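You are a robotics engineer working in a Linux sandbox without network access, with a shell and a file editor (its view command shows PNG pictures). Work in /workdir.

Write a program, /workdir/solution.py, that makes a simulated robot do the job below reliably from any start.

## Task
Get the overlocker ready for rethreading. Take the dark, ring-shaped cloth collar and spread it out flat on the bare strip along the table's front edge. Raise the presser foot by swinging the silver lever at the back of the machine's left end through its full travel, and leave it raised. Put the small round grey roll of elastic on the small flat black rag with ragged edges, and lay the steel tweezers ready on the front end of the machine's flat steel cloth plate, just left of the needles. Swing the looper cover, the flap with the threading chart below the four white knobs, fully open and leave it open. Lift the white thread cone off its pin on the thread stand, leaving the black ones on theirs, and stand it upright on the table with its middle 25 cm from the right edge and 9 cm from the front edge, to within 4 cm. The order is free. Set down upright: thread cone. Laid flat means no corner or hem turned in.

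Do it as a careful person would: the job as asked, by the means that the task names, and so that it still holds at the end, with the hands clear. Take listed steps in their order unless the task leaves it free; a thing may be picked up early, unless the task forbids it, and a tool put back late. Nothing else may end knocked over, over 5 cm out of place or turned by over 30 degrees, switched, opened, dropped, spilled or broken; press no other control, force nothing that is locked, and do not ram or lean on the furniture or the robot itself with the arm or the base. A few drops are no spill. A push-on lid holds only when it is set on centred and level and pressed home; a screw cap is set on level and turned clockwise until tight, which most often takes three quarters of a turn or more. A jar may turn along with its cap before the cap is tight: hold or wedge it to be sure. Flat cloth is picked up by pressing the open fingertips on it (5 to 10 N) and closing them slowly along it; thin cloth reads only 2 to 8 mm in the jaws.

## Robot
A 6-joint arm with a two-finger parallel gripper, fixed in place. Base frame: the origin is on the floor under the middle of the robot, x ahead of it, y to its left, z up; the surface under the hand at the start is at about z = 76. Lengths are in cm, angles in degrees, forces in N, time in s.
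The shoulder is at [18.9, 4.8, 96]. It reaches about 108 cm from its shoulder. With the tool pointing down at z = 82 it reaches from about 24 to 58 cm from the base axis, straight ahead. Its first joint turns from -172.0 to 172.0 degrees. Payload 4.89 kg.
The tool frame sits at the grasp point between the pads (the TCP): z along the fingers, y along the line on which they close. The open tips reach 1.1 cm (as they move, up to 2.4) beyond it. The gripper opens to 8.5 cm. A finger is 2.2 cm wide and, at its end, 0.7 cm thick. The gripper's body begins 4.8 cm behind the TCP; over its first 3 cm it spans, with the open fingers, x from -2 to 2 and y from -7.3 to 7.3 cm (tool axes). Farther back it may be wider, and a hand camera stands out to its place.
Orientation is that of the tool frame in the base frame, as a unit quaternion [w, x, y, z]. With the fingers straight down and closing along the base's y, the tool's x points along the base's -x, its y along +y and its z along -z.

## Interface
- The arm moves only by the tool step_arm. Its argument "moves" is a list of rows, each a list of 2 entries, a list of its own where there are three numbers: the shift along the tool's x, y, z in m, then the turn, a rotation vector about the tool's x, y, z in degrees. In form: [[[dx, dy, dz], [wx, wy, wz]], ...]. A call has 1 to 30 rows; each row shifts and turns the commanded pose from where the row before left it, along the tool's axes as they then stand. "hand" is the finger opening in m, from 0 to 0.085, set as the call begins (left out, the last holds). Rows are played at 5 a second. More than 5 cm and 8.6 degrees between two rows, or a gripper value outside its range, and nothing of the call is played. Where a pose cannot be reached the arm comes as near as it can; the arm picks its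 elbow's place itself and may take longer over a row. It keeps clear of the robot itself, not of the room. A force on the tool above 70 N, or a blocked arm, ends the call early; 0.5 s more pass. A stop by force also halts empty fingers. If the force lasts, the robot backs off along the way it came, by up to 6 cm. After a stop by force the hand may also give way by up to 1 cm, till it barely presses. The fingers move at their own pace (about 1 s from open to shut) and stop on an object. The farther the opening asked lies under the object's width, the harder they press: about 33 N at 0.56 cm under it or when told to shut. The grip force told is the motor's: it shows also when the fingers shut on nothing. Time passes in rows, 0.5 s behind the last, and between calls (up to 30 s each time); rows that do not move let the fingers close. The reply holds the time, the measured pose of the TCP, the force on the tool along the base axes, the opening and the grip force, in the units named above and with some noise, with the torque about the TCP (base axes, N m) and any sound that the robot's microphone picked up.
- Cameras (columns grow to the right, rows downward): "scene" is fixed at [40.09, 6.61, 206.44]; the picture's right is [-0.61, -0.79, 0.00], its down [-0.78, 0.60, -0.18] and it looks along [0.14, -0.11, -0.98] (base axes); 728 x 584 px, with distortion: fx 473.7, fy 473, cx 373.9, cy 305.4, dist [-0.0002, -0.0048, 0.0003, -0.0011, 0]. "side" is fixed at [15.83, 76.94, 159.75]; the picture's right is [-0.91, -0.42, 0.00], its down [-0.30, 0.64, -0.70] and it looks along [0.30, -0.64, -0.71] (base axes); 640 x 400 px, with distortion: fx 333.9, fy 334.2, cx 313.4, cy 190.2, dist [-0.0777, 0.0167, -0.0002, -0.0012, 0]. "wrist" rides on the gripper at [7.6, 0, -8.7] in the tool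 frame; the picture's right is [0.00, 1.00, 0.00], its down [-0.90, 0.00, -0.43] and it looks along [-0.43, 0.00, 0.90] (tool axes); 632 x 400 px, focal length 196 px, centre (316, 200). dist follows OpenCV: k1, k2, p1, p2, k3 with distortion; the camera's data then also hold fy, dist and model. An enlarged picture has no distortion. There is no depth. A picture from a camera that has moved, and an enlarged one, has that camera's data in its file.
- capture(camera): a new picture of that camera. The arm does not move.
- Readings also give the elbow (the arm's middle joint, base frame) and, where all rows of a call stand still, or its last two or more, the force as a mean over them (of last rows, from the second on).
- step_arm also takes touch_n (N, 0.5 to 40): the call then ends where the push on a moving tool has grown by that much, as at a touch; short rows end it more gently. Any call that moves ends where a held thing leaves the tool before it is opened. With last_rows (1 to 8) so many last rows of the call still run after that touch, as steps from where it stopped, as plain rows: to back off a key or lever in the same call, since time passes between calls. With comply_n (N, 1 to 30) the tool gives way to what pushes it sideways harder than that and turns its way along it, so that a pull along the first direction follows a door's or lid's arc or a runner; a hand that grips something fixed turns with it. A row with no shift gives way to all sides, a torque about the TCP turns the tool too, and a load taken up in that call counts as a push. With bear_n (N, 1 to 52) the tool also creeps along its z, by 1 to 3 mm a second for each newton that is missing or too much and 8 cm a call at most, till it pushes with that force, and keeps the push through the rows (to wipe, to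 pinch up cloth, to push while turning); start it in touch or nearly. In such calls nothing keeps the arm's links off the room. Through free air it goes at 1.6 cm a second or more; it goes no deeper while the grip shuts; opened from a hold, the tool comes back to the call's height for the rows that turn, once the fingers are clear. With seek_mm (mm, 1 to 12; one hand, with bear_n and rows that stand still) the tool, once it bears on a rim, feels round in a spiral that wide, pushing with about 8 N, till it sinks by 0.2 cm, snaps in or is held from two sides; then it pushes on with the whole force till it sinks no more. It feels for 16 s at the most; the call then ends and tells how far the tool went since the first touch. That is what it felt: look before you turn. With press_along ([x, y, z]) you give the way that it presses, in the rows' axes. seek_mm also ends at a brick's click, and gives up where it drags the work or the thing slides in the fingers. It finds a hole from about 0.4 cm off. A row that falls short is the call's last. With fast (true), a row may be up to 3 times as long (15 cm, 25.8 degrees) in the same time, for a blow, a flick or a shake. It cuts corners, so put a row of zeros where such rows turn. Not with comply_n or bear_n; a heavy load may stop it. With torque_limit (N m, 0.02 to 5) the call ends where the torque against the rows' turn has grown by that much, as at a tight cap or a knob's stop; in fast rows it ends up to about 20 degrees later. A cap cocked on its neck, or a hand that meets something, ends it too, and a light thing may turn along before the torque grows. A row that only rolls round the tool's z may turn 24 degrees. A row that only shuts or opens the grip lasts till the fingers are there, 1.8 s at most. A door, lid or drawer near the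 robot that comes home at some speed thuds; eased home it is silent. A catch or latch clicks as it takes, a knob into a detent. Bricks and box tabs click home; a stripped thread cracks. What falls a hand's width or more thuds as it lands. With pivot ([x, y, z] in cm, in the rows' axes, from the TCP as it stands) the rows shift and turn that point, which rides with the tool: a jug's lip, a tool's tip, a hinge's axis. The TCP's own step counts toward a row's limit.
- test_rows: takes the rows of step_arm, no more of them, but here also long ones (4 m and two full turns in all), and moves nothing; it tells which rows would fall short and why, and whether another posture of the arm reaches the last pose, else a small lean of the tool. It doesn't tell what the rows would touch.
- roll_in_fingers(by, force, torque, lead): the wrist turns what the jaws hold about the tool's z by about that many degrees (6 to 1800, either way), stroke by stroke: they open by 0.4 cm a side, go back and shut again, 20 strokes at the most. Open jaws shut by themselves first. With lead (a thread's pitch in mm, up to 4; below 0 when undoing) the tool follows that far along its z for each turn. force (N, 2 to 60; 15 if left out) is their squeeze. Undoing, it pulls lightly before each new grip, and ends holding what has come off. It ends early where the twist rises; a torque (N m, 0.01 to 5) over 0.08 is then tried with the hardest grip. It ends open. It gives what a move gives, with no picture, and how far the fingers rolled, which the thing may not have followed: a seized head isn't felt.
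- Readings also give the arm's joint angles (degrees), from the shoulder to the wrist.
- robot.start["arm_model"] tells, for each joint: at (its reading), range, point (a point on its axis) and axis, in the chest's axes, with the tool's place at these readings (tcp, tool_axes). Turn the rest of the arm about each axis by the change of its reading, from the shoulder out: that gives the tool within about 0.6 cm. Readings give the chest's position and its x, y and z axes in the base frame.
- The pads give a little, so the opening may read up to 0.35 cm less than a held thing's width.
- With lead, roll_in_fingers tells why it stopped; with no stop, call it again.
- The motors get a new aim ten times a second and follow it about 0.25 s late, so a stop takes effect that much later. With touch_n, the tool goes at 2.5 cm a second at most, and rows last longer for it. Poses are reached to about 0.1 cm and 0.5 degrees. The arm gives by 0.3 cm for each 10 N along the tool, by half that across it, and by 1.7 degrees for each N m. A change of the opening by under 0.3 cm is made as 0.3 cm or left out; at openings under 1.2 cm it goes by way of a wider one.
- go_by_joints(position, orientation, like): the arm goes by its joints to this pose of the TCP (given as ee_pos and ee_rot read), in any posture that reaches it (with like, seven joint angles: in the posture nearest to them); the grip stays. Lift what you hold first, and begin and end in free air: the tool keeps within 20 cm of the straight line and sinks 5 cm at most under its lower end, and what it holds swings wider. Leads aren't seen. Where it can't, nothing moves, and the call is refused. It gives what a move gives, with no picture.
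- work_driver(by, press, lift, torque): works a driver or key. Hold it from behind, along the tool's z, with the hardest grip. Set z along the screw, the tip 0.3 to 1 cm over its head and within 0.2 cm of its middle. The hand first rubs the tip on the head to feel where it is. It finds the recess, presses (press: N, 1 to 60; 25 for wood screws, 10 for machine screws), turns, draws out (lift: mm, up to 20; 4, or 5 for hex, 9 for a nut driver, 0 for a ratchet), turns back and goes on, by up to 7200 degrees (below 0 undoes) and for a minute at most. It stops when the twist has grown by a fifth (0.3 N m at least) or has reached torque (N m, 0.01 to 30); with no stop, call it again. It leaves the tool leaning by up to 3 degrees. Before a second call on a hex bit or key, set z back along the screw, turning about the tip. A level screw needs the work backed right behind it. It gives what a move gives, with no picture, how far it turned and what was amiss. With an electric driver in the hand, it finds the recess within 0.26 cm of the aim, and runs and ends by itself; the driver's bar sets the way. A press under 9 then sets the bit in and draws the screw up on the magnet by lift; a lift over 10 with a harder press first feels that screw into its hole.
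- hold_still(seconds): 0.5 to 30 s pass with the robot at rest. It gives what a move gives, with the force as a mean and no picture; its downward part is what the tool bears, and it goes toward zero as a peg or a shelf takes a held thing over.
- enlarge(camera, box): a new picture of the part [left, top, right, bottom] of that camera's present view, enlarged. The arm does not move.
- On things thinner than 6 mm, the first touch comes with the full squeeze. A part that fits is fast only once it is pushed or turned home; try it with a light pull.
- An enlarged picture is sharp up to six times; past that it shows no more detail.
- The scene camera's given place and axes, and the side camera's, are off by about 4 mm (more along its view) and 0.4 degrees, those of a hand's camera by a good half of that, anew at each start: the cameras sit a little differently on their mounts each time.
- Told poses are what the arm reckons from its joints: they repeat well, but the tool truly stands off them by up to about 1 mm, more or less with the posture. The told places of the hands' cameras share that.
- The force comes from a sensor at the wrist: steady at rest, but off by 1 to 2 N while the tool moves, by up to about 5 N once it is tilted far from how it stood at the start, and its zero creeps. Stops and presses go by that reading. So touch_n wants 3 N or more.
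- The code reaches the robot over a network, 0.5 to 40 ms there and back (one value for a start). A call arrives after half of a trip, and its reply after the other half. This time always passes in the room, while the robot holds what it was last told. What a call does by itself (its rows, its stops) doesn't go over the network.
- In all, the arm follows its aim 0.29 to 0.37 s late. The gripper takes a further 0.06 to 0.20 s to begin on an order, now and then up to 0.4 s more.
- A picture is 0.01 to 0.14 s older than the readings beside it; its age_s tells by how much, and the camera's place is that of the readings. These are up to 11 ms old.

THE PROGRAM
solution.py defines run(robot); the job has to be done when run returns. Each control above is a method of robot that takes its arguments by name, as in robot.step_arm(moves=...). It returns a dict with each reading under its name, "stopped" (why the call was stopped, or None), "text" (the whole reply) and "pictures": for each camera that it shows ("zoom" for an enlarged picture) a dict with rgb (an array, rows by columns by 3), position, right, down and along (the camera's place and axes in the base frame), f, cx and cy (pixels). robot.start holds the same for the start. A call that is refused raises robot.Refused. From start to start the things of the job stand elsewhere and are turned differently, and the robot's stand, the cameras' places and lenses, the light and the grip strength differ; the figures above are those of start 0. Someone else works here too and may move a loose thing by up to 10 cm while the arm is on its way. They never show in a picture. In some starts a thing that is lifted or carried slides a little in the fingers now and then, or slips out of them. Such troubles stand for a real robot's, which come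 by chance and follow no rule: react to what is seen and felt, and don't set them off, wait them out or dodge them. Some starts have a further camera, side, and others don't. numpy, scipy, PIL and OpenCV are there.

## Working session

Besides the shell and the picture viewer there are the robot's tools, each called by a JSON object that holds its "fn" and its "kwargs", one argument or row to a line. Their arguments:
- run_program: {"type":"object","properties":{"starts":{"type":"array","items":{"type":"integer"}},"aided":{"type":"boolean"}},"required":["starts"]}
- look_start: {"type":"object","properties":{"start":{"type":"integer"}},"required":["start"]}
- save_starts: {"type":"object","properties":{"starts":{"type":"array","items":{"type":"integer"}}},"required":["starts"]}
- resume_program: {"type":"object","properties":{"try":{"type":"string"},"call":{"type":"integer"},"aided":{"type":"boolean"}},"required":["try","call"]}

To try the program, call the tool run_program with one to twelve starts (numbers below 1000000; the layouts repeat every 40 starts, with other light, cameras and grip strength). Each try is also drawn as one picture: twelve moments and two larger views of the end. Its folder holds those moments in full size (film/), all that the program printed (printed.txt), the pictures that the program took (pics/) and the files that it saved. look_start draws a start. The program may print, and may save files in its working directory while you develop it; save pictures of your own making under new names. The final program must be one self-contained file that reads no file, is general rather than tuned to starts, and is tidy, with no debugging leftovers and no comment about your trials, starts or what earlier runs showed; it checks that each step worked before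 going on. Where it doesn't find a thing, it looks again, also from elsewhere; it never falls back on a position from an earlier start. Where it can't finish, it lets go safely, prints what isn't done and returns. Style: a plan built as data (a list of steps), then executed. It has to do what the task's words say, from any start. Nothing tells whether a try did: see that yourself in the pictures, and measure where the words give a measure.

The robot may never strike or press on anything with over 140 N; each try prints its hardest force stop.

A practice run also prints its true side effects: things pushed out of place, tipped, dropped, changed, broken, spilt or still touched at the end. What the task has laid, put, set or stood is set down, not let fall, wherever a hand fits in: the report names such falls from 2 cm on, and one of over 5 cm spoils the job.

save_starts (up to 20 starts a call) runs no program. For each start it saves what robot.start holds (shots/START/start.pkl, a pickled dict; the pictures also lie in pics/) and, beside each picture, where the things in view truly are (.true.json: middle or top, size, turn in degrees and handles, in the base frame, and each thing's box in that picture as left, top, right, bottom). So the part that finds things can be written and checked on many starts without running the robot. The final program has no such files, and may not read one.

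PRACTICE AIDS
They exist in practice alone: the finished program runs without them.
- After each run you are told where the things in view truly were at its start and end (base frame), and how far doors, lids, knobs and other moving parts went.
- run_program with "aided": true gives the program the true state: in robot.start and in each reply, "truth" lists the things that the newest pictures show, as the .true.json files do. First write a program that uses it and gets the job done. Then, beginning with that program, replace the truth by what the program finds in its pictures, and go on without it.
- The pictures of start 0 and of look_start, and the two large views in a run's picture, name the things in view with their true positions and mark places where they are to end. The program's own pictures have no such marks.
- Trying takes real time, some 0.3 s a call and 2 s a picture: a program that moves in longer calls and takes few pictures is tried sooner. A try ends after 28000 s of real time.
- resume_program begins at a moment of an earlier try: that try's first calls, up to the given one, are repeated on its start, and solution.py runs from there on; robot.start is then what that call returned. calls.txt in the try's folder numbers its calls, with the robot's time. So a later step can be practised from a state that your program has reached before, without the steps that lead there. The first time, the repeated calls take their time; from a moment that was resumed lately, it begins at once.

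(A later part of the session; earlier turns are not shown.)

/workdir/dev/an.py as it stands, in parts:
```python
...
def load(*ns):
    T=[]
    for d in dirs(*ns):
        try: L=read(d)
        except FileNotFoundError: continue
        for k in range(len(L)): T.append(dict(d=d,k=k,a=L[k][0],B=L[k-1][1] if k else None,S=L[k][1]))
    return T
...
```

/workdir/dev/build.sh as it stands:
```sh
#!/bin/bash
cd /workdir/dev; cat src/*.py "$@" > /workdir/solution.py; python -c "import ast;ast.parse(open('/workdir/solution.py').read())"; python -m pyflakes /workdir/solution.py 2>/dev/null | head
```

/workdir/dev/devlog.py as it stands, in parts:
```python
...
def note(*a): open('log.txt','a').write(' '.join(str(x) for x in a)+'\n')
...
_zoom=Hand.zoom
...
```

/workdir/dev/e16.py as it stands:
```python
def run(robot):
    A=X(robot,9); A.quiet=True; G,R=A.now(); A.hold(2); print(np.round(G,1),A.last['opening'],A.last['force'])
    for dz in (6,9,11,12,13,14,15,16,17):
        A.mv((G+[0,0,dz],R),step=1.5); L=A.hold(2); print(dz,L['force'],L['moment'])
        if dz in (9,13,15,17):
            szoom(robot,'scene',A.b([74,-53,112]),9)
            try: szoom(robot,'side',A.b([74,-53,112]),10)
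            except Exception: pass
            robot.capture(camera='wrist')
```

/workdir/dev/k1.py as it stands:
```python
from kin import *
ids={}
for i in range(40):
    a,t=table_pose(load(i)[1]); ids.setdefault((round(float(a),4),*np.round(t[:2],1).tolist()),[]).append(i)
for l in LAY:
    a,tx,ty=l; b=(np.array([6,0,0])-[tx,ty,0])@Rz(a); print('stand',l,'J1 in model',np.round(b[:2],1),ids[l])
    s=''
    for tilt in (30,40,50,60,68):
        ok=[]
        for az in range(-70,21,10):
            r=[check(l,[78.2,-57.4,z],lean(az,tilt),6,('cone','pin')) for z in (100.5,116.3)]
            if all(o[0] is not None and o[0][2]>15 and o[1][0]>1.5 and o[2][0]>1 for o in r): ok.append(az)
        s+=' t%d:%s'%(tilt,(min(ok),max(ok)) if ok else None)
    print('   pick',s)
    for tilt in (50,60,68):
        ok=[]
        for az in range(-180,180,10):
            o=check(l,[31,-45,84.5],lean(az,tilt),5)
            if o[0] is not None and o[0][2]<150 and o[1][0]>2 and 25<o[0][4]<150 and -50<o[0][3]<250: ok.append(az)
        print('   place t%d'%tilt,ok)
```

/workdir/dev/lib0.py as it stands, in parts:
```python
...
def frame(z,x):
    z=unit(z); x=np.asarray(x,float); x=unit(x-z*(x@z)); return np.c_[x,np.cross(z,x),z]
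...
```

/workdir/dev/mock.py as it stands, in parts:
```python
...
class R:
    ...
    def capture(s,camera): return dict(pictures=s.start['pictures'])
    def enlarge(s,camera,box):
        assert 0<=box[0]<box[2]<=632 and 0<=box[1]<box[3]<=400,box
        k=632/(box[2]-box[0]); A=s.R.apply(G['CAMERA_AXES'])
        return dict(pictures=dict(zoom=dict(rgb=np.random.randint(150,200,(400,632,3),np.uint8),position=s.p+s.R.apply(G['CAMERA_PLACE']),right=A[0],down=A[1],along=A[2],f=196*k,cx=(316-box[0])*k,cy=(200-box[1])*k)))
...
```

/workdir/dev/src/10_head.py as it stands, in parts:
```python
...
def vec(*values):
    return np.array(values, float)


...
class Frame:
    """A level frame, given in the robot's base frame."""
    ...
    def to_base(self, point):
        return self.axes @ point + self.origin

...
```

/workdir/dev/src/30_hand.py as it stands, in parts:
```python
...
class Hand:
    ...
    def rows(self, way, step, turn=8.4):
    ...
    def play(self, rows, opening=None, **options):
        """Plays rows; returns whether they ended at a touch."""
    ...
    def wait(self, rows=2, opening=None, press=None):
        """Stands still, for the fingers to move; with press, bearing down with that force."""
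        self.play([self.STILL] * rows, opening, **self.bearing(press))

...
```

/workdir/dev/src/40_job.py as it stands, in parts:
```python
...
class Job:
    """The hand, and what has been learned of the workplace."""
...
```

```bash
cd /workdir; grep -i -n "thread" dev/e8.py | cut -c1-200; echo; cut -c1-200 dev/k4.py | head -30; echo; cut -c1-200 dev/k3.py | head -12; ls runs/022_start9 runs/022_start9/pics | tr '\n' ' '; cat runs/022_start9/printed.txt | head -30; awk '$2>556 && $2<572' runs/030_start92/calls.txt | tr '\n' ';'; ls runs/030_start92/pics | grep -c side
```

```text
21:    A.mv(([48,-40,102],lean(-10,50)),(c-z*9,R),hand=0.08); A.wrist(c,11,'',('part-used thread cone',))
22:    A.mv((c-z*0.5,R),step=1,touch_n=5); A.hold(6,hand=0.03); A.hold(3); A.side(c,14,'',('part-used thread cone',)); 
25:    A.side(c+UP*10,16,'',('part-used thread cone',)); A.wrist(A.now()[0],11,'',())
26:    A.mv((p+[-14,0,16.5],R),step=2); A.hold(2); A.side(A.now()[0],20,'',('part-used thread cone','cone thread'))
28:    A.mv(([50,-55,98],lean(-45,68)),(g+4*UP,R2),step=2.5); A.hold(2); A.side(g,14,'',('part-used thread cone','cone thread'),cam='scene')
29:    A.mv((g-1*UP,R2),step=0.4,touch_n=3); A.hold(4,hand=0.075); A.mv((g-R2[:,2]*7,R2),step=1.5); A.wrist(g,11,'',('part-used thread cone','cone thread'))

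from k2 import *
for lay in LAY:
    a,tx,ty=lay; j=(np.array([6,0,0])-[tx,ty,0])@Rz(a); b=np.degrees(np.arctan2(-45-j[1],31-j[0]))
    for t in (67,):
        ok=[(az,)+path(lay,place(az,t)) for az in range(-120,121,10)]
        print(np.round(j[:2]),'d %.0f b %.0f'%(np.hypot(31-j[0],-45-j[1]),b),'|',' '.join('%d:%s/%.0f'%(az,m[0],c[0]) for az,m,c,h in ok if m[0]>0 and c[0]>1))

from k2 import *
import k2
for gz in (98.,100.):
  k2.G=G=np.array([78.2,-57.4,gz])
  print('grip z',gz)
  for lay in LAY:
    a,tx,ty=lay; j=(np.array([6,0,0])-[tx,ty,0])@Rz(a); s='J1 %s d %.0f'%(np.round(j[:2]),np.hypot(*(G-j)[:2]))
    for t in (60,68,78):
        ok=[az for az in range(-40,41,5) if (r:=path(lay,[(G-lean(az,t)[:,2]*10,az,t),(G,az,t),(G+[0,0,15.8],az,t)]))[0][0]>0 and r[1][0]>1]
        s+=' | t%d %s'%(t,(ok[0],ok[-1]) if ok else None)
    print(s)
runs/022_start9: calls.txt film film.png pics printed.txt solution.py  runs/022_start9/pics: 102_scene.json 102_scene.png 103_zoom.json 103_zoom.png 104_side.json 104_side.png 105_zoom.json 105_zoom.png 106_wrist.json 106_wrist.png 113_zoom.json 113_zoom.png 114_zoom.json 114_zoom.png 115_wrist.json 115_wrist.png 121_zoom.json 121_zoom.png 122_zoom.json 122_zoom.png 123_wrist.json 123_wrist.png 128_zoom.json 128_zoom.png 129_zoom.json 129_zoom.png 130_wrist.json 130_wrist.png [ 78.  -57.3 100.2] 3.96 [0.2, -0.7, 1.8]
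6 [0.4, 0.2, 0.3] [0.04, 0.09, 0.02]
9 [0.1, -1.2, -0.2] [0.13, 0.01, 0.16]
11 [1.2, 0.0, 0.5] [0.06, 0.18, -0.04]
12 [0.5, -0.7, -0.5] [0.04, 0.09, 0.13]
13 [-0.6, 1.9, -5.0] [-0.47, -0.15, 0.05]
14 [-1.3, 4.0, -12.5] [-1.16, -0.48, 0.04]
15 [-3.5, 6.3, -23.5] [-2.11, -0.97, 0.15]
16 [-2.8, 8.0, -25.3] [-2.11, -0.92, 0.09]
17 [-3.2, 9.6, -30.1] [-2.53, -1.14, -0.01]
541 558.1 s step_arm;542 558.1 s capture;543 558.1 s enlarge;544 560.3 s step_arm;545 560.3 s capture;546 561.9 s step_arm;547 561.9 s capture;548 565.0 s step_arm;549 565.0 s capture;550 568.8 s step_arm;551 568.9 s capture;552 570.5 s step_arm;553 570.5 s capture;554 571.5 s step_arm;555 571.5 s capture;2
```

```bash
cd /workdir; python - <<'E'
import cv2,numpy as np,glob
fs=['runs/022_start9/pics/%s_zoom.png'%n for n in (103,105,113,114,128,129)]
ims=[]
for f in fs:
    im=cv2.imread(f); s=min(520/im.shape[1],400/im.shape[0]); im=cv2.resize(im,None,fx=s,fy=s,interpolation=cv2.INTER_AREA); o=np.zeros((400,520,3),np.uint8); o[:im.shape[0],:im.shape[1]]=im[:400,:520]; ims.append(o)
cv2.imwrite('dev/m.png',np.vstack([np.hstack(ims[:3]),np.hstack(ims[3:])]))
E
ls runs/030_start92/pics | grep -E "^5(4|5)" | tr '\n' ' '; python - <<'E'
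import json,glob
for s in (0,9):
  for f in glob.glob(f'/workdir/shots/{s}/pics/*.true.json'):
    t=json.load(open(f)); t=t if isinstance(t,list) else t.get('things',t)
    print(f,[x for x in t if 'cone' in x['name']])
E
```

```text
540_scene.json 540_scene.png 542_scene.json 542_scene.png 544_scene.json 544_scene.png 546_scene.json 546_scene.png 547_zoom.json 547_zoom.png 549_scene.json 549_scene.png 551_scene.json 551_scene.png 553_scene.json 553_scene.png 555_scene.json 555_scene.png 557_scene.json 557_scene.png 559_scene.json 559_scene.png /workdir/shots/0/pics/000_wrist.true.json [{'name': 'part-used thread cone', 'centre': [78.2, -57.4, 98.4], 'size': [4.6, 4.6, 12.8], 'yaw': -30.0, 'tilt': 0, 'foot_top_z': [92.0, 104.8], 'box': [217, 319, 228, 335]}]
/workdir/shots/0/pics/000_side.true.json [{'name': 'part-used thread cone', 'centre': [78.2, -57.4, 98.4], 'size': [4.6, 4.6, 12.8], 'yaw': -30.0, 'tilt': 0, 'foot_top_z': [92.0, 104.8], 'box': [310, 35, 320, 66]}]
/workdir/shots/0/pics/000_scene.true.json [{'name': 'part-used thread cone', 'centre': [78.2, -57.4, 98.4], 'size': [4.6, 4.6, 12.8], 'yaw': -30.0, 'tilt': 0, 'foot_top_z': [92.0, 104.8], 'box': [475, 89, 501, 130]}]
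/workdir/shots/9/pics/000_wrist.true.json [{'name': 'part-used thread cone', 'centre': [78.2, -67.4, 98.4], 'size': [4.6, 4.6, 12.8], 'yaw': -30.0, 'tilt': 0, 'foot_top_z': [92.0, 104.8], 'box': [151, 279, 178, 296]}]
/workdir/shots/9/pics/000_side.true.json [{'name': 'part-used thread cone', 'centre': [78.2, -67.4, 98.4], 'size': [4.6, 4.6, 12.8], 'yaw': -30.0, 'tilt': 0, 'foot_top_z': [92.0, 104.8], 'box': [519, 124, 547, 173]}]
/workdir/shots/9/pics/000_scene.true.json [{'name': 'part-used thread cone', 'centre': [78.2, -67.4, 98.4], 'size': [4.6, 4.6, 12.8], 'yaw': -30.0, 'tilt': 0, 'foot_top_z': [92.0, 104.8], 'box': [411, 83, 429, 124]}]
```

View /workdir/dev/m.png

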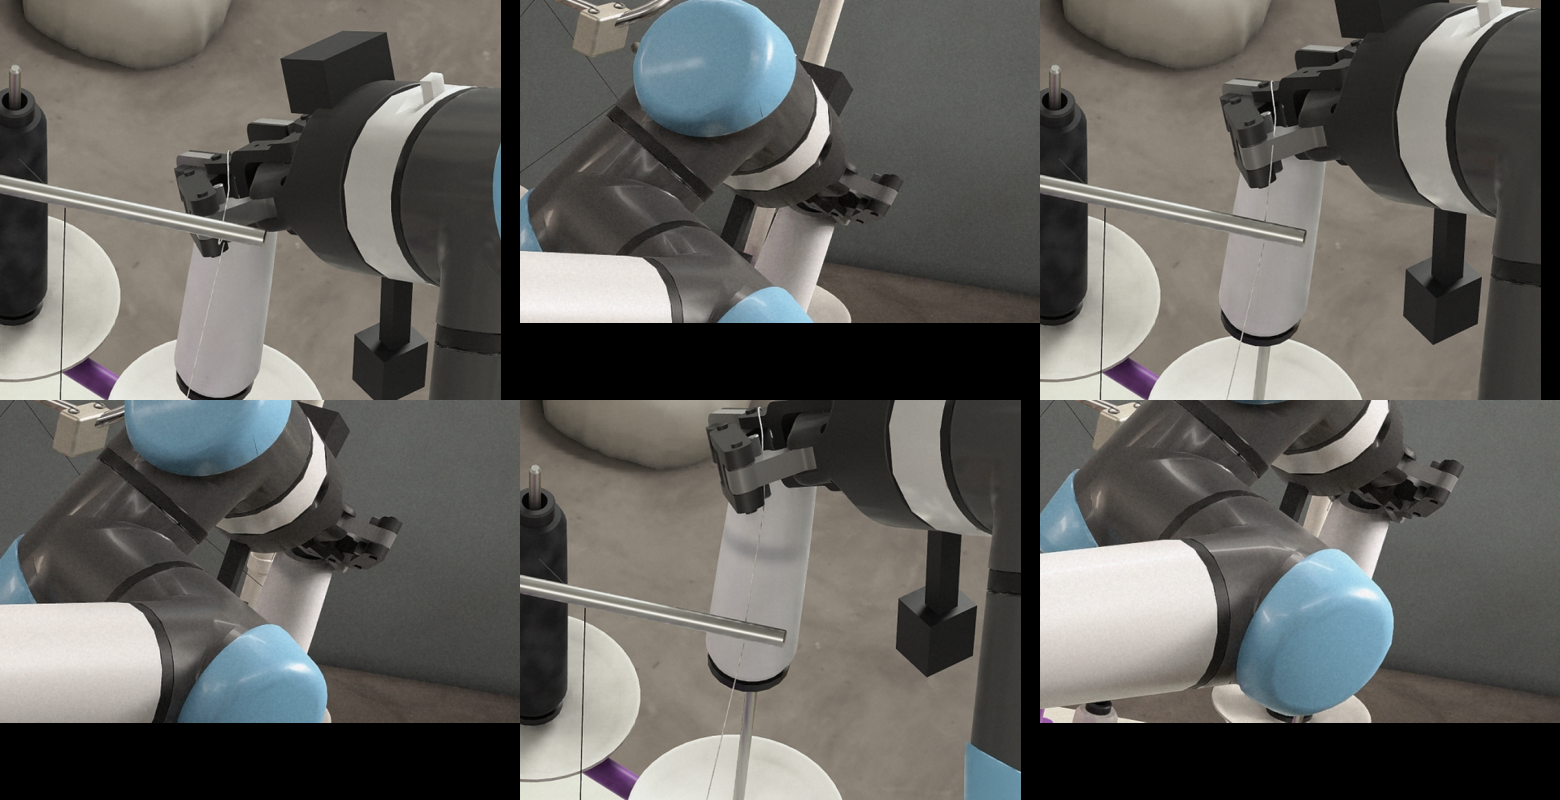

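```bash
cd /workdir; grep -n -A16 "# cone" dev/e16.py dev/e15.py | cut -c1-260 | head -30; for d in runs/021_*; do echo $d; tail -n 4 $d/printed.txt | cut -c1-200; tail -n 3 $d/log.txt | cut -c1-200; done; for d in runs/023_*; do echo $d; tail -n 3 $d/printed.txt | cut -c1-200; done; grep -n -i "thread\|rod\|tail" dev/k2.py dev/k1.py dev/t_grip.py | cut -c1-250; ls -la --time-style=full-iso dev/*.py | awk '{print $7,$9}' | sort | tail -40 | tr '\n' ' '
```

```text
dev/e15.py:58:    # cone
dev/e15.py-59-    G=np.array([78.2,-57.4,100]); far=np.hypot(*(G-j1)[:2])>102; az,t=(-32,73) if far else (-25,55); R=lean(az,t); z=R[:,2]; box=[158,0,474,200+60]
dev/e15.py-60-    A.mv(([50,-40,106],lean(az,55)),(G-z*9,R),hand=0.08,**F); A.mv((G-z*0.3,R),step=1,touch_n=5); A.hold(5,hand=0.03); note('cone',A.now()[0],A.last['opening']); G=A.now()[0]
dev/e15.py-61-    A.mv((G+[0,0,15.8],R),step=1.5,touch_n=8); note('lift',A.now()[0]-G,A.last['force'],A.last['stopped']); R2=lean(-55,t)
dev/e15.py-62-    A.mv((G+[-2,-1.5,15.8],R),(G+[-4,-2.5,12],R),(G+[-7,-2.5,8],lean(az-8,t)),(G+[-11,-1.5,7],R2),step=1.5); A.hold(2); note('slack',A.last['force'],A.last['moment']); tag(A,'cone3',robot.enlarge(camera='wrist',box=box))
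dev/e15.py-63-    for k in range(1,9):
dev/e15.py-64-        A.mv((G+[-11,-1.5,7]-np.array([.62,.68,.38])*k,R2),step=0.5); A.hold(2); note(k,A.last['force'],A.last['moment'],A.last['opening'])
dev/e15.py-65-    r=tag(A,'cone4',robot.enlarge(camera='wrist',box=box)); note([x for x in r['truth'] if 'part-used' in x['name']])
dev/e15.py-66-    g=np.array([31,-45,84.]); az=np.interp(np.hypot(*(g-j1)[:2]),[29,43,55,70],[50,30,0,-20]); R3=lean(az,t); g=g-0.3*R3[:,2]
dev/e15.py-67-    A.mv(([52,-58,92],lean((az-55)/2,t)),([42,-52,87],R3),(g+2*UP,R3),step=3); r=tag(A,'cone5',robot.enlarge(camera='wrist',box=box)); note([x for x in r['truth'] if 'part-used' in x['name']])
dev/e15.py-68-    A.mv((g-1.5*UP,R3),step=0.4,touch_n=3); note('down',A.now()[0]-g,A.last['force'],A.last['moment']); A.hold(4,hand=0.075); h=unit(R3[:,2]*[1,1,0]); p=A.now()[0]
dev/e15.py-69-    A.mv((p-h*5+UP*2,R3),(p-h*6+UP*10,R3),step=2); r=tag(A,'cone6',wzoom(A,A.b([31,-45,82]),10)); note([x for x in r['truth'] if 'part-used' in x['name']])
dev/e15.py-70-    note(robot.test_rows(moves=[[[0,0,-0.1],[0,0,0]],[[0,0,1.5],[0,0,0]]])); note(robot.test_rows(moves=[[[0,0,-0.02],[0,0,0]]]))
runs/021_start12
[{'name': 'part-used thread cone', 'centre': [30.9, -15.3, 82.4], 'size': [4.6, 4.6, 12.8], 'yaw': 29.0, 'tilt': 0, 'foot_top_z': [76.0, 88.8]}]
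{'stopped': None, 'text': "would fall short: row 2 (row 2: the arm would meet the robot's body; short by 99.6 cm and 0.0 degrees; no clear posture reaches the last pose from here)", 'would fall short'
{'stopped': None, 'text': 'every row is in reach', 'every row is in reach': '', 'truth': [{'name': 'collar', 'centre': [37.1, 50.7, 76.3], 'corners': [[43.5, 47.0, 76.1], [37.9, 61.4, 76.1], [31.4, 56
runs/021_start27
[{'name': 'part-used thread cone', 'centre': [31.4, -35.0, 82.4], 'size': [4.6, 4.6, 12.8], 'yaw': 22.0, 'tilt': 0, 'foot_top_z': [76.0, 88.8]}]
{'stopped': None, 'text': 'would fall short: row 2 (row 2: joint 2 at its end (1 is at the shoulder); short by 46.0 cm and 0.0 degrees; no clear posture reaches the last pose from here)', 'would fall 
{'stopped': None, 'text': 'every row is in reach', 'every row is in reach': '', 'truth': [{'name': 'collar', 'centre': [37.0, 31.0, 76.3], 'corners': [[43.7, 27.7, 76.1], [37.0, 41.7, 76.1], [30.9, 36
runs/021_start28
[{'name': 'part-used thread cone', 'centre': [31.5, -35.1, 82.4], 'size': [4.6, 4.6, 12.8], 'yaw': 19.0, 'tilt': 0, 'foot_top_z': [76.0, 88.8]}]
{'stopped': None, 'text': 'would fall short: row 2 (row 2: joint 2 at its end (1 is at the shoulder); short by 46.0 cm and 0.0 degrees; no clear posture reaches the last pose from here)', 'would fall 
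{'stopped': None, 'text': 'every row is in reach', 'every row is in reach': '', 'truth': [{'name': 'collar', 'centre': [37.1, 30.6, 76.3], 'corners': [[43.6, 26.9, 76.1], [37.9, 41.3, 76.1], [31.4, 36
runs/021_start3
[{'name': 'part-used thread cone', 'centre': [61.0, -16.9, 82.4], 'size': [4.6, 4.6, 12.8], 'yaw': 37.0, 'tilt': 0, 'foot_top_z': [76.0, 88.8]}]
{'stopped': None, 'text': 'would fall short: row 2 (row 2: joint 2 at its end (1 is at the shoulder); short by 66.0 cm and 0.0 degrees; no clear posture reaches the last pose from here)', 'would fall 
{'stopped': None, 'text': 'every row is in reach', 'every row is in reach': '', 'truth': [{'name': 'collar', 'centre': [10.4, 41.4, 76.4], 'corners': [[17.6, 43.5, 76.3], [3.4, 47.9, 76.1], [1.5, 42.3
runs/021_start35
[{'name': 'part-used thread cone', 'centre': [30.8, -65.1, 82.4], 'size': [4.6, 4.6, 12.8], 'yaw': -17.0, 'tilt': 0, 'foot_top_z': [76.0, 88.8]}]
{'stopped': None, 'text': "would fall short: row 1, 2 (row 1: the arm would meet the robot's body; short by 7.3 cm and 0.0 degrees; no clear posture reaches the last pose from here)", 'would fall shor
{'stopped': None, 'text': 'every row is in reach', 'every row is in reach': '', 'truth': [{'name': 'collar', 'centre': [37.3, 11.6, 76.3], 'corners': [[43.7, 7.8, 76.3], [38.1, 22.2, 76.1], [31.5, 17.
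runs/021_start9
[{'name': 'part-used thread cone', 'centre': [77.9, -67.2, 98.4], 'size': [4.6, 4.6, 12.8], 'yaw': -2.0, 'tilt': 0, 'foot_top_z': [92.0, 104.8]}]
{'stopped': None, 'text': "would fall short: row 1, 2 (row 1: the arm would meet the robot's body; short by 0.7 cm and 0.0 degrees; no clear posture reaches the last pose from here)", 'would fall shor
{'stopped': None, 'text': 'every row is in reach', 'every row is in reach': '', 'truth': [{'name': 'collar', 'centre': [37.4, 21.7, 76.5], 'corners': [[43.7, 17.3, 76.1], [38.9, 32.0, 76.1], [32.1, 27
runs/023_start49
    for spot in [job.seen["rag"]] * ("rag" in job.seen) + spots:
                 ~~~~~~~~^^^^^^^
KeyError: 'rag'
runs/023_start68
    for spot in [job.seen["rag"]] * ("rag" in job.seen) + spots:
                 ~~~~~~~~^^^^^^^
KeyError: 'rag'
runs/023_start75
    for spot in [job.seen["rag"]] * ("rag" in job.seen) + spots:
                 ~~~~~~~~^^^^^^^
KeyError: 'rag'
03:03:16.542352512 dev/e10.py 03:17:38.793209443 dev/showlog.py 03:19:04.097854400 dev/e11.py 03:24:01.249192268 dev/cl2.py 03:24:01.253192268 dev/e12.py 03:24:01.265192267 dev/showfirst.py 03:29:47.978283864 dev/e13.py 03:40:03.793149041 dev/cl3.py 03:40:03.798321153 dev/e14.py 03:40:03.800917425 dev/logs.py 04:39:20.051632482 dev/t_table.py 04:41:15.628984143 dev/k2.py 04:43:43.784977489 dev/e15.py 04:50:53.520958191 dev/tags.py 04:51:46.554024941 dev/e16.py 05:00:24.244932560 dev/k3.py 05:02:11.104927761 dev/t_fing.py 05:02:34.989262480 dev/t_fing2.py 05:05:31.428918765 dev/t_cone0.py 05:08:06.726906307 dev/vis.py 05:08:06.728911790 dev/t_vis2.py 05:08:57.616668742 dev/t_vis.py 05:09:09.528908970 dev/t_flat.py 05:12:04.408901116 dev/k4.py 05:12:45.521994777 dev/t_grip.py 05:55:19.248784585 dev/vw.py 06:00:36.751344415 dev/h1.py 07:22:53.492548623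 dev/an.py 07:26:52.220537902 dev/tpl.py 07:27:14.040536922 dev/fit.py 07:29:30.248263934 dev/h2.py 08:23:42.588384746 dev/an2.py 08:25:27.880352127 dev/hc.py 08:25:54.055263484 dev/h3.py 09:15:21.552245575 dev/keep_h3.py 09:41:02.268176383 dev/t1.py 09:43:37.274934376 dev/mock.py 09:43:37.275984146 dev/devlog.py 09:44:43.612166443 dev/k5.py 09:45:18.844164861 dev/h4.py 
```

```bash
cd /workdir; for d in runs/021_start{12,27,35,3}; do echo $d; grep -A11 "^cone" $d/log.txt | cut -c1-110; done; for d in runs/01[2-5]_*; do echo == $d; grep -c "" $d/printed.txt; grep -n -i "78.2" $d/solution.py | cut -c1-120 | tail -2; done
```

```text
runs/021_start12
cone [ 78.01 -57.28 100.22] 3.94
lift [ 0.09 -0.07 15.8 ] [1.4, -0.9, 0.1] None
slack [1.4, -1.2, -0.6] [0.13, 0.18, -0.2]
1 [1.3, -1.2, -0.5] [0.15, 0.19, -0.18] 3.94
2 [1.6, -0.9, -0.5] [0.14, 0.21, -0.23] 3.94
3 [3.4, 1.4, 0.3] [0.04, 0.26, -0.3] 3.94
4 [4.5, 3.4, 2.4] [0.09, 0.28, -0.19] 3.94
5 [6.8, 6.0, 3.1] [0.0, 0.32, -0.28] 3.94
6 [7.6, 6.1, 3.7] [0.03, 0.4, -0.32] 3.94
7 [7.7, 6.2, 3.1] [0.02, 0.38, -0.34] 3.94
8 [7.1, 6.2, 3.1] [-0.01, 0.33, -0.28] 3.94
[{'name': 'part-used thread cone', 'centre': [62.2, -34.4, 102.4], 'size': [4.6, 4.6, 12.8], 'yaw': -60.0, 'ti
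runs/021_start27
cone [ 77.98 -57.32 100.15] 4.0
lift [ 0.    0.03 15.85] [0.1, -0.3, -0.2] None
slack [-0.4, -0.3, 0.2] [0.09, -0.01, 0.0]
1 [-1.0, 0.6, 0.4] [0.05, -0.04, 0.0] 4.0
2 [-0.6, 0.3, 0.1] [0.05, 0.0, -0.02] 4.0
3 [0.9, 2.7, 1.7] [0.03, 0.06, -0.05] 4.0
4 [3.6, 5.2, 2.6] [-0.07, 0.13, -0.16] 4.0
5 [4.4, 7.8, 3.3] [-0.15, 0.08, -0.08] 3.95
6 [5.1, 7.2, 3.5] [-0.09, 0.15, -0.1] 3.95
7 [5.4, 7.7, 3.7] [-0.08, 0.15, -0.14] 3.95
8 [5.4, 7.6, 4.0] [-0.05, 0.16, -0.12] 3.95
[{'name': 'part-used thread cone', 'centre': [62.2, -54.4, 102.4], 'size': [4.6, 4.6, 12.8], 'yaw': -61.0, 'ti
runs/021_start35
cone [ 78.02 -57.31 100.13] 3.97
lift [-1.000e-02  5.000e-02  1.578e+01] [5.1, -1.5, -2.6] None
slack [5.7, -0.5, -1.3] [0.0, 0.2, -0.62]
1 [5.4, -0.6, -1.9] [-0.06, 0.14, -0.58] 3.97
2 [6.0, -0.6, -1.7] [-0.03, 0.19, -0.65] 3.97
3 [8.4, 1.7, -0.3] [-0.09, 0.25, -0.69] 3.97
4 [9.3, 4.6, 1.2] [-0.12, 0.32, -0.73] 3.97
5 [11.5, 6.8, 1.8] [-0.21, 0.35, -0.73] 3.97
6 [11.2, 6.8, 2.0] [-0.22, 0.33, -0.7] 3.97
7 [11.3, 6.7, 2.3] [-0.22, 0.29, -0.65] 3.97
8 [10.8, 6.5, 3.3] [-0.14, 0.3, -0.57] 3.97
[{'name': 'part-used thread cone', 'centre': [62.2, -84.4, 102.4], 'size': [4.6, 4.6, 12.8], 'yaw': -52.0, 'ti
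runs/021_start3
cone [ 78.07862556 -57.28993481 100.19      ] 3.96
lift [ 0.0424263  -0.05656862 15.82      ] [3.4, -1.2, -3.2] None
slack [2.4, -0.5, -1.8] [0.06, 0.08, -0.02]
1 [1.2, -0.1, -2.1] [0.01, -0.05, -0.03] 3.96
2 [1.8, -0.1, -2.2] [0.02, -0.01, -0.05] 3.96
3 [1.0, 2.1, -1.5] [-0.02, -0.1, -0.01] 3.96
4 [0.2, 5.6, -0.8] [-0.14, -0.16, -0.08] 3.96
5 [-0.3, 7.9, 1.2] [-0.14, -0.1, -0.05] 3.96
6 [0.1, 9.3, 1.6] [-0.19, -0.04, -0.14] 3.96
7 [0.0, 9.5, 1.4] [-0.22, -0.07, -0.18] 3.96
8 [0.2, 9.0, 1.5] [-0.18, -0.04, -0.12] 3.96
[{'name': 'part-used thread cone', 'centre': [96.6, -8.7, 102.3], 'size': [4.6, 4.6, 12.8], 'yaw': -15.0, 'til
== runs/012_start0
81
== runs/013_start0
40
== runs/014_start0
10
105:    c=np.array([78.2,-57.4,0])
== runs/015_start9
0
```

```bash
cd /workdir/dev; cat > h6.py <<'E'

def setup(robot,origin,az=0):
    job=Job(robot); job.hand.frame=Frame(np.array(origin,float),az); return job
def szoom(job,cam,target,half):
    import json
    P=job.cams[cam]; ax=np.array([P['right'],P['down'],P['along']]); x,y,z=ax@(job.hand.frame.to_base(target)-np.array(P['position'])); u,v,s=P['cx']+P['f']*x/z,P['cy']+P['f']*y/z,P['f']*half/z
    H,W=P['rgb'].shape[:2]; box=np.clip([u-1.3*s,v-s,u+1.3*s,v+s],0,[W,H,W,H])
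    return job.robot.enlarge(camera=cam,box=[int(b) for b in box])
def run(robot):
    job=setup(robot,(63.72,5.3,76)); hand=job.hand; job.cams={}
    for c in ('scene','side'):
        try: job.cams[c]=robot.capture(camera=c)['pictures'][c]
        except Exception as e: note(c,e)
    def show():
        for c in job.cams:
            r=szoom(job,c,vec(6,-26,33),19); note([{k:v for k,v in t.items() if k!='box'} for t in r['truth'] if 'cone' in t['name']])
        r=robot.capture(camera='wrist')
    show()
    for k in range(1,14):
        hand.play(hand.rows([(hand.place-vec(0.62,0.68,0.38),hand.axes)],0.5)); hand.wait(3); note(k,hand.reading['force'],hand.reading['moment'])
        if k in (4,8,13) : show()
        if np.linalg.norm(hand.reading['force'])>50: show(); break
E
./build.sh devlog.py h6.py
```

```text
(no output)
```

{"fn": "resume_program", "kwargs": {
  "try": "030_start92",
  "call": 548,
  "aided": true
}}

```text
start 92: the program ran to its end; ended at 596 s after 40 calls; force stops 0; side effects: cone is still touched; thread is still touched; picture: runs/031_start92/film.png
truly, at the start (base frame, cm): collar middle [63.3, 28.1, 80.2], its own corners [[61.8, 30.7, 76.1], [60.1, 23.6, 77.1], [66.8, 23.4, 82.6], [68.8, 32.5, 76.3]], 67% lying open; sewing table front top [35.5, 21.0, 76.0], turned -90.0 degrees; foot lifter lever middle [83.0, 24.8, 95.0], turned to -0.0 degrees (shut 0.0, open 40.0); elastic roll middle [51.7, 5.2, 76.6], turned 167.0 degrees; rag middle [60.3, -17.3, 76.2], its own corners [[58.2, -8.6, 76.1], [55.4, -23.9, 76.2], [66.0, -24.8, 76.1], [64.4, -10.1, 76.1]], 100% lying open; tweezers middle [57.2, 2.6, 76.4], turned -82.0 degrees; cloth plate top [66.0, 23.0, 82.5], turned -90.0 degrees; looper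 cover middle [66.7, 6.7, 84.5], turned to -0.0 degrees (shut 0.0, open 80.0); part-used thread cone middle [78.2, -27.4, 98.4], turned -30.0 degrees; machine thread middle [70.8, -8.5, 106.5]; machine thread middle [74.2, -5.7, 106.5]; needle magnet middle [70.4, -6.5, 98.8], turned -70.0 degrees; machine thread middle [78.0, 0.3, 107.5]; lamp button middle [76.7, -5.3, 100.9], slid to -0.0 (shut 0.0, open 0.2); lamp neck middle [74.7, 6.8, 105.2], turned to 0.0 degrees (shut -25.0, open 70.0); lower looper tension knob middle [65.8, 0.5, 93.7], turned to 0.0 degrees (shut -120.0, open 120.0)
truly, at the end (base frame, cm): collar middle [32.9, 56.8, 76.3], its own corners [[36.4, 50.4, 76.1], [25.2, 53.4, 76.9], [30.2, 63.6, 76.3], [43.5, 56.1, 76.7]], 100% lying open; sewing table front top [35.5, 21.0, 76.0], turned -90.0 degrees; foot lifter lever middle [83.0, 23.9, 92.6], turned to 40.0 degrees (shut 0.0, open 40.0); elastic roll middle [60.4, -17.0, 76.7], turned 168.0 degrees; rag middle [60.2, -17.5, 76.1], its own corners [[58.2, -8.8, 76.1], [55.3, -24.1, 76.1], [65.9, -25.1, 76.1], [64.4, -10.3, 76.1]], 100% lying open; tweezers middle [66.4, 23.4, 82.9], turned -123.0 degrees; cloth plate top [66.0, 23.0, 82.5], turned -90.0 degrees; looper cover middle [59.8, 6.7, 79.2], turned to 80.0 degrees (shut 0.0, open 80.0); part-used thread cone middle [59.3, -36.2, 100.1], turned -44.0 degrees; cone thread middle [66.0, -26.6, 108.9]; machine thread middle [70.8, -8.5, 106.5]; cone thread middle [85.8, -21.1, 108.9]; needle magnet middle [70.4, -6.5, 98.8], turned -70.0 degrees; machine thread middle [74.2, -5.7, 106.5]; part-used thread cone middle [92.2, -28.4, 98.4], turned -50.0 degrees; lamp button middle [76.7, -5.3, 100.9], slid to -0.0 (shut 0.0, open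 0.2)
truly, parts that move: foot lifter lever turns from 0 (shut) to 40 (open) degrees: -0 at the start, -0 to 40 on the way, 40 at the end; looper cover turns from 0 (shut) to 80 (open) degrees: -0 at the start, -0 to 80 on the way, 80 at the end; lamp button slides from 0 (shut) to 2 (open) mm: -0 at the start, -0 to -0 on the way, -0 at the end; lamp neck turns from -25 (shut) to 70 (open) degrees: 0 at the start, -0.8 to 0 on the way, -0.8 at the end; lower looper tension knob turns from -120 (shut) to 120 (open) degrees: 0 at the start, 0 to 0 on the way, 0 at the end; lamp head turns from -50 (shut) to 50 (open) degrees: 0 at the start, 0 to 0 on the way, 0 at the end; upper looper tension knob turns from -120 (shut) to 120 (open) degrees: 0 at the start, 0 to 0 on the way, 0 at the end; right needle tension knob turns from -120 (shut) to 120 (open) degrees: 0 at the start, 0 to 0 on the way, 0 at the end
```

```bash
cd /workdir; grep -v play runs/031_start92/log.txt | cut -c1-420; python - <<'E'
import cv2,numpy as np,glob
fs=sorted(glob.glob('runs/031_start92/pics/*_zoom.png'))+sorted(glob.glob('runs/031_start92/pics/*_wrist.png'))[-4:]
print(fs)
ims=[]
for f in fs[:12]:
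    im=cv2.imread(f); s=min(500/im.shape[1],380/im.shape[0]); im=cv2.resize(im,None,fx=s,fy=s,interpolation=cv2.INTER_AREA); o=np.zeros((380,500,3),np.uint8); o[:im.shape[0],:im.shape[1]]=im[:380,:500]; ims.append(o)
while len(ims)%4: ims.append(ims[0]*0)
cv2.imwrite('dev/m.png',np.vstack([np.hstack(ims[k:k+4]) for k in range(0,len(ims),4)]))
E
```

```text
[{'name': 'part-used thread cone', 'centre': [67.7, -29.4, 104.2], 'size': [4.6, 4.6, 12.8], 'yaw': -34.0, 'tilt': 40, 'foot_top_z': [97.5, 110.9]}, {'name': 'cone thread', 'centre': [69.8, -22.7, 110.5], 'corners': [[73.9, -17.8, 114.5], [73.9, -17.8, 114.5], [65.5, -25.3, 106.6], [67.7, -26.0, 108.6]], 'top_z': 114.5}, {'name': 'cone thread', 'centre': [85.8, -21.1, 108.9], 'corners': [[90.8, -26.9, 103.1], [80.7, 
[{'name': 'part-used thread cone', 'centre': [67.7, -29.4, 104.2], 'size': [4.6, 4.6, 12.8], 'yaw': -34.0, 'tilt': 40, 'foot_top_z': [97.5, 110.9]}, {'name': 'cone thread', 'centre': [69.8, -22.8, 110.5], 'corners': [[73.9, -17.8, 114.5], [73.9, -17.8, 114.5], [65.5, -25.3, 106.6], [67.7, -26.0, 108.6]], 'top_z': 114.5}, {'name': 'cone thread', 'centre': [85.8, -21.1, 108.9], 'corners': [[90.8, -26.9, 103.1], [80.7, 
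1 [4.8, 8.7, 3.3] [-0.2, -0.21, 0.01]
2 [7.0, 12.2, 5.8] [-0.18, -0.19, -0.04]
3 [9.0, 15.0, 7.5] [-0.19, -0.22, 0.02]
4 [11.6, 18.1, 10.0] [-0.11, -0.21, -0.01]
[{'name': 'part-used thread cone', 'centre': [65.5, -31.6, 103.1], 'size': [4.6, 4.6, 12.8], 'yaw': -34.0, 'tilt': 40, 'foot_top_z': [96.5, 109.8]}, {'name': 'cone thread', 'centre': [68.4, -24.2, 109.8], 'corners': [[73.8, -17.8, 114.5], [73.8, -17.8, 114.5], [63.2, -27.6, 105.5], [65.5, -28.2, 107.5]], 'top_z': 114.5}, {'name': 'cone thread', 'centre': [85.8, -21.1, 108.9], 'corners': [[90.8, -26.9, 103.1], [80.7, 
[{'name': 'part-used thread cone', 'centre': [65.5, -31.6, 103.1], 'size': [4.6, 4.6, 12.8], 'yaw': -34.0, 'tilt': 40, 'foot_top_z': [96.5, 109.8]}, {'name': 'cone thread', 'centre': [68.4, -24.2, 109.8], 'corners': [[73.8, -17.8, 114.5], [73.8, -17.8, 114.5], [63.2, -27.6, 105.5], [65.5, -28.2, 107.5]], 'top_z': 114.5}, {'name': 'cone thread', 'centre': [85.8, -21.1, 108.9], 'corners': [[90.8, -26.9, 103.1], [80.7, 
5 [13.8, 20.4, 11.9] [-0.08, -0.23, 0.02]
6 [16.3, 22.7, 12.4] [-0.16, -0.25, 0.01]
7 [19.7, 26.4, 14.7] [-0.14, -0.13, -0.17]
8 [21.0, 29.1, 16.5] [-0.12, -0.17, -0.14]
[{'name': 'part-used thread cone', 'centre': [63.0, -33.4, 101.9], 'size': [4.6, 4.6, 12.8], 'yaw': -41.0, 'tilt': 20, 'foot_top_z': [95.0, 108.7]}, {'name': 'cone thread', 'centre': [67.1, -25.7, 109.1], 'corners': [[73.8, -17.9, 114.5], [73.8, -17.9, 114.5], [61.4, -30.3, 105.7], [62.3, -30.6, 106.0]], 'top_z': 114.5}, {'name': 'cone thread', 'centre': [85.8, -21.1, 108.9], 'corners': [[90.8, -26.9, 103.1], [80.7, 
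[{'name': 'part-used thread cone', 'centre': [63.0, -33.4, 101.9], 'size': [4.6, 4.6, 12.8], 'yaw': -41.0, 'tilt': 20, 'foot_top_z': [95.0, 108.7]}, {'name': 'cone thread', 'centre': [67.0, -25.7, 109.1], 'corners': [[73.8, -17.9, 114.5], [73.8, -17.9, 114.5], [61.4, -30.3, 105.7], [62.1, -30.8, 104.9]], 'top_z': 114.5}, {'name': 'cone thread', 'centre': [85.8, -21.1, 108.9], 'corners': [[90.8, -26.9, 103.1], [80.7, 
9 [18.1, 24.5, 12.5] [-0.19, -0.03, -0.3]
10 [20.5, 27.4, 14.3] [-0.19, 0.02, -0.38]
11 [22.4, 30.0, 15.4] [-0.23, -0.02, -0.41]
12 [24.0, 31.3, 17.6] [-0.11, 0.05, -0.39]
13 [27.0, 32.3, 18.0] [-0.14, 0.07, -0.46]
[{'name': 'part-used thread cone', 'centre': [59.3, -36.2, 100.1], 'size': [4.6, 4.6, 12.8], 'yaw': -44.0, 'tilt': 2, 'foot_top_z': [93.7, 106.6]}, {'name': 'cone thread', 'centre': [66.0, -26.6, 108.9], 'corners': [[73.8, -17.9, 114.5], [73.8, -17.9, 114.5], [58.9, -34.0, 104.8], [58.9, -34.0, 104.8]], 'top_z': 114.5}, {'name': 'cone thread', 'centre': [85.8, -21.1, 108.9], 'corners': [[90.8, -26.9, 103.1], [80.7, -
[{'name': 'part-used thread cone', 'centre': [59.3, -36.2, 100.1], 'size': [4.6, 4.6, 12.8], 'yaw': -44.0, 'tilt': 2, 'foot_top_z': [93.7, 106.6]}, {'name': 'cone thread', 'centre': [66.0, -26.6, 108.9], 'corners': [[73.8, -17.9, 114.5], [73.8, -17.9, 114.5], [58.9, -34.0, 104.8], [58.9, -34.0, 104.8]], 'top_z': 114.5}, {'name': 'cone thread', 'centre': [85.8, -21.1, 108.9], 'corners': [[90.8, -26.9, 103.1], [80.7, -
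['runs/031_start92/pics/598_zoom.png', 'runs/031_start92/pics/599_zoom.png', 'runs/031_start92/pics/609_zoom.png', 'runs/031_start92/pics/610_zoom.png', 'runs/031_start92/pics/620_zoom.png', 'runs/031_start92/pics/621_zoom.png', 'runs/031_start92/pics/634_zoom.png', 'runs/031_start92/pics/635_zoom.png', 'runs/031_start92/pics/600_wrist.png', 'runs/031_start92/pics/611_wrist.png', 'runs/031_start92/pics/622_wrist.png', 'runs/031_start92/pics/636_wrist.png']
```

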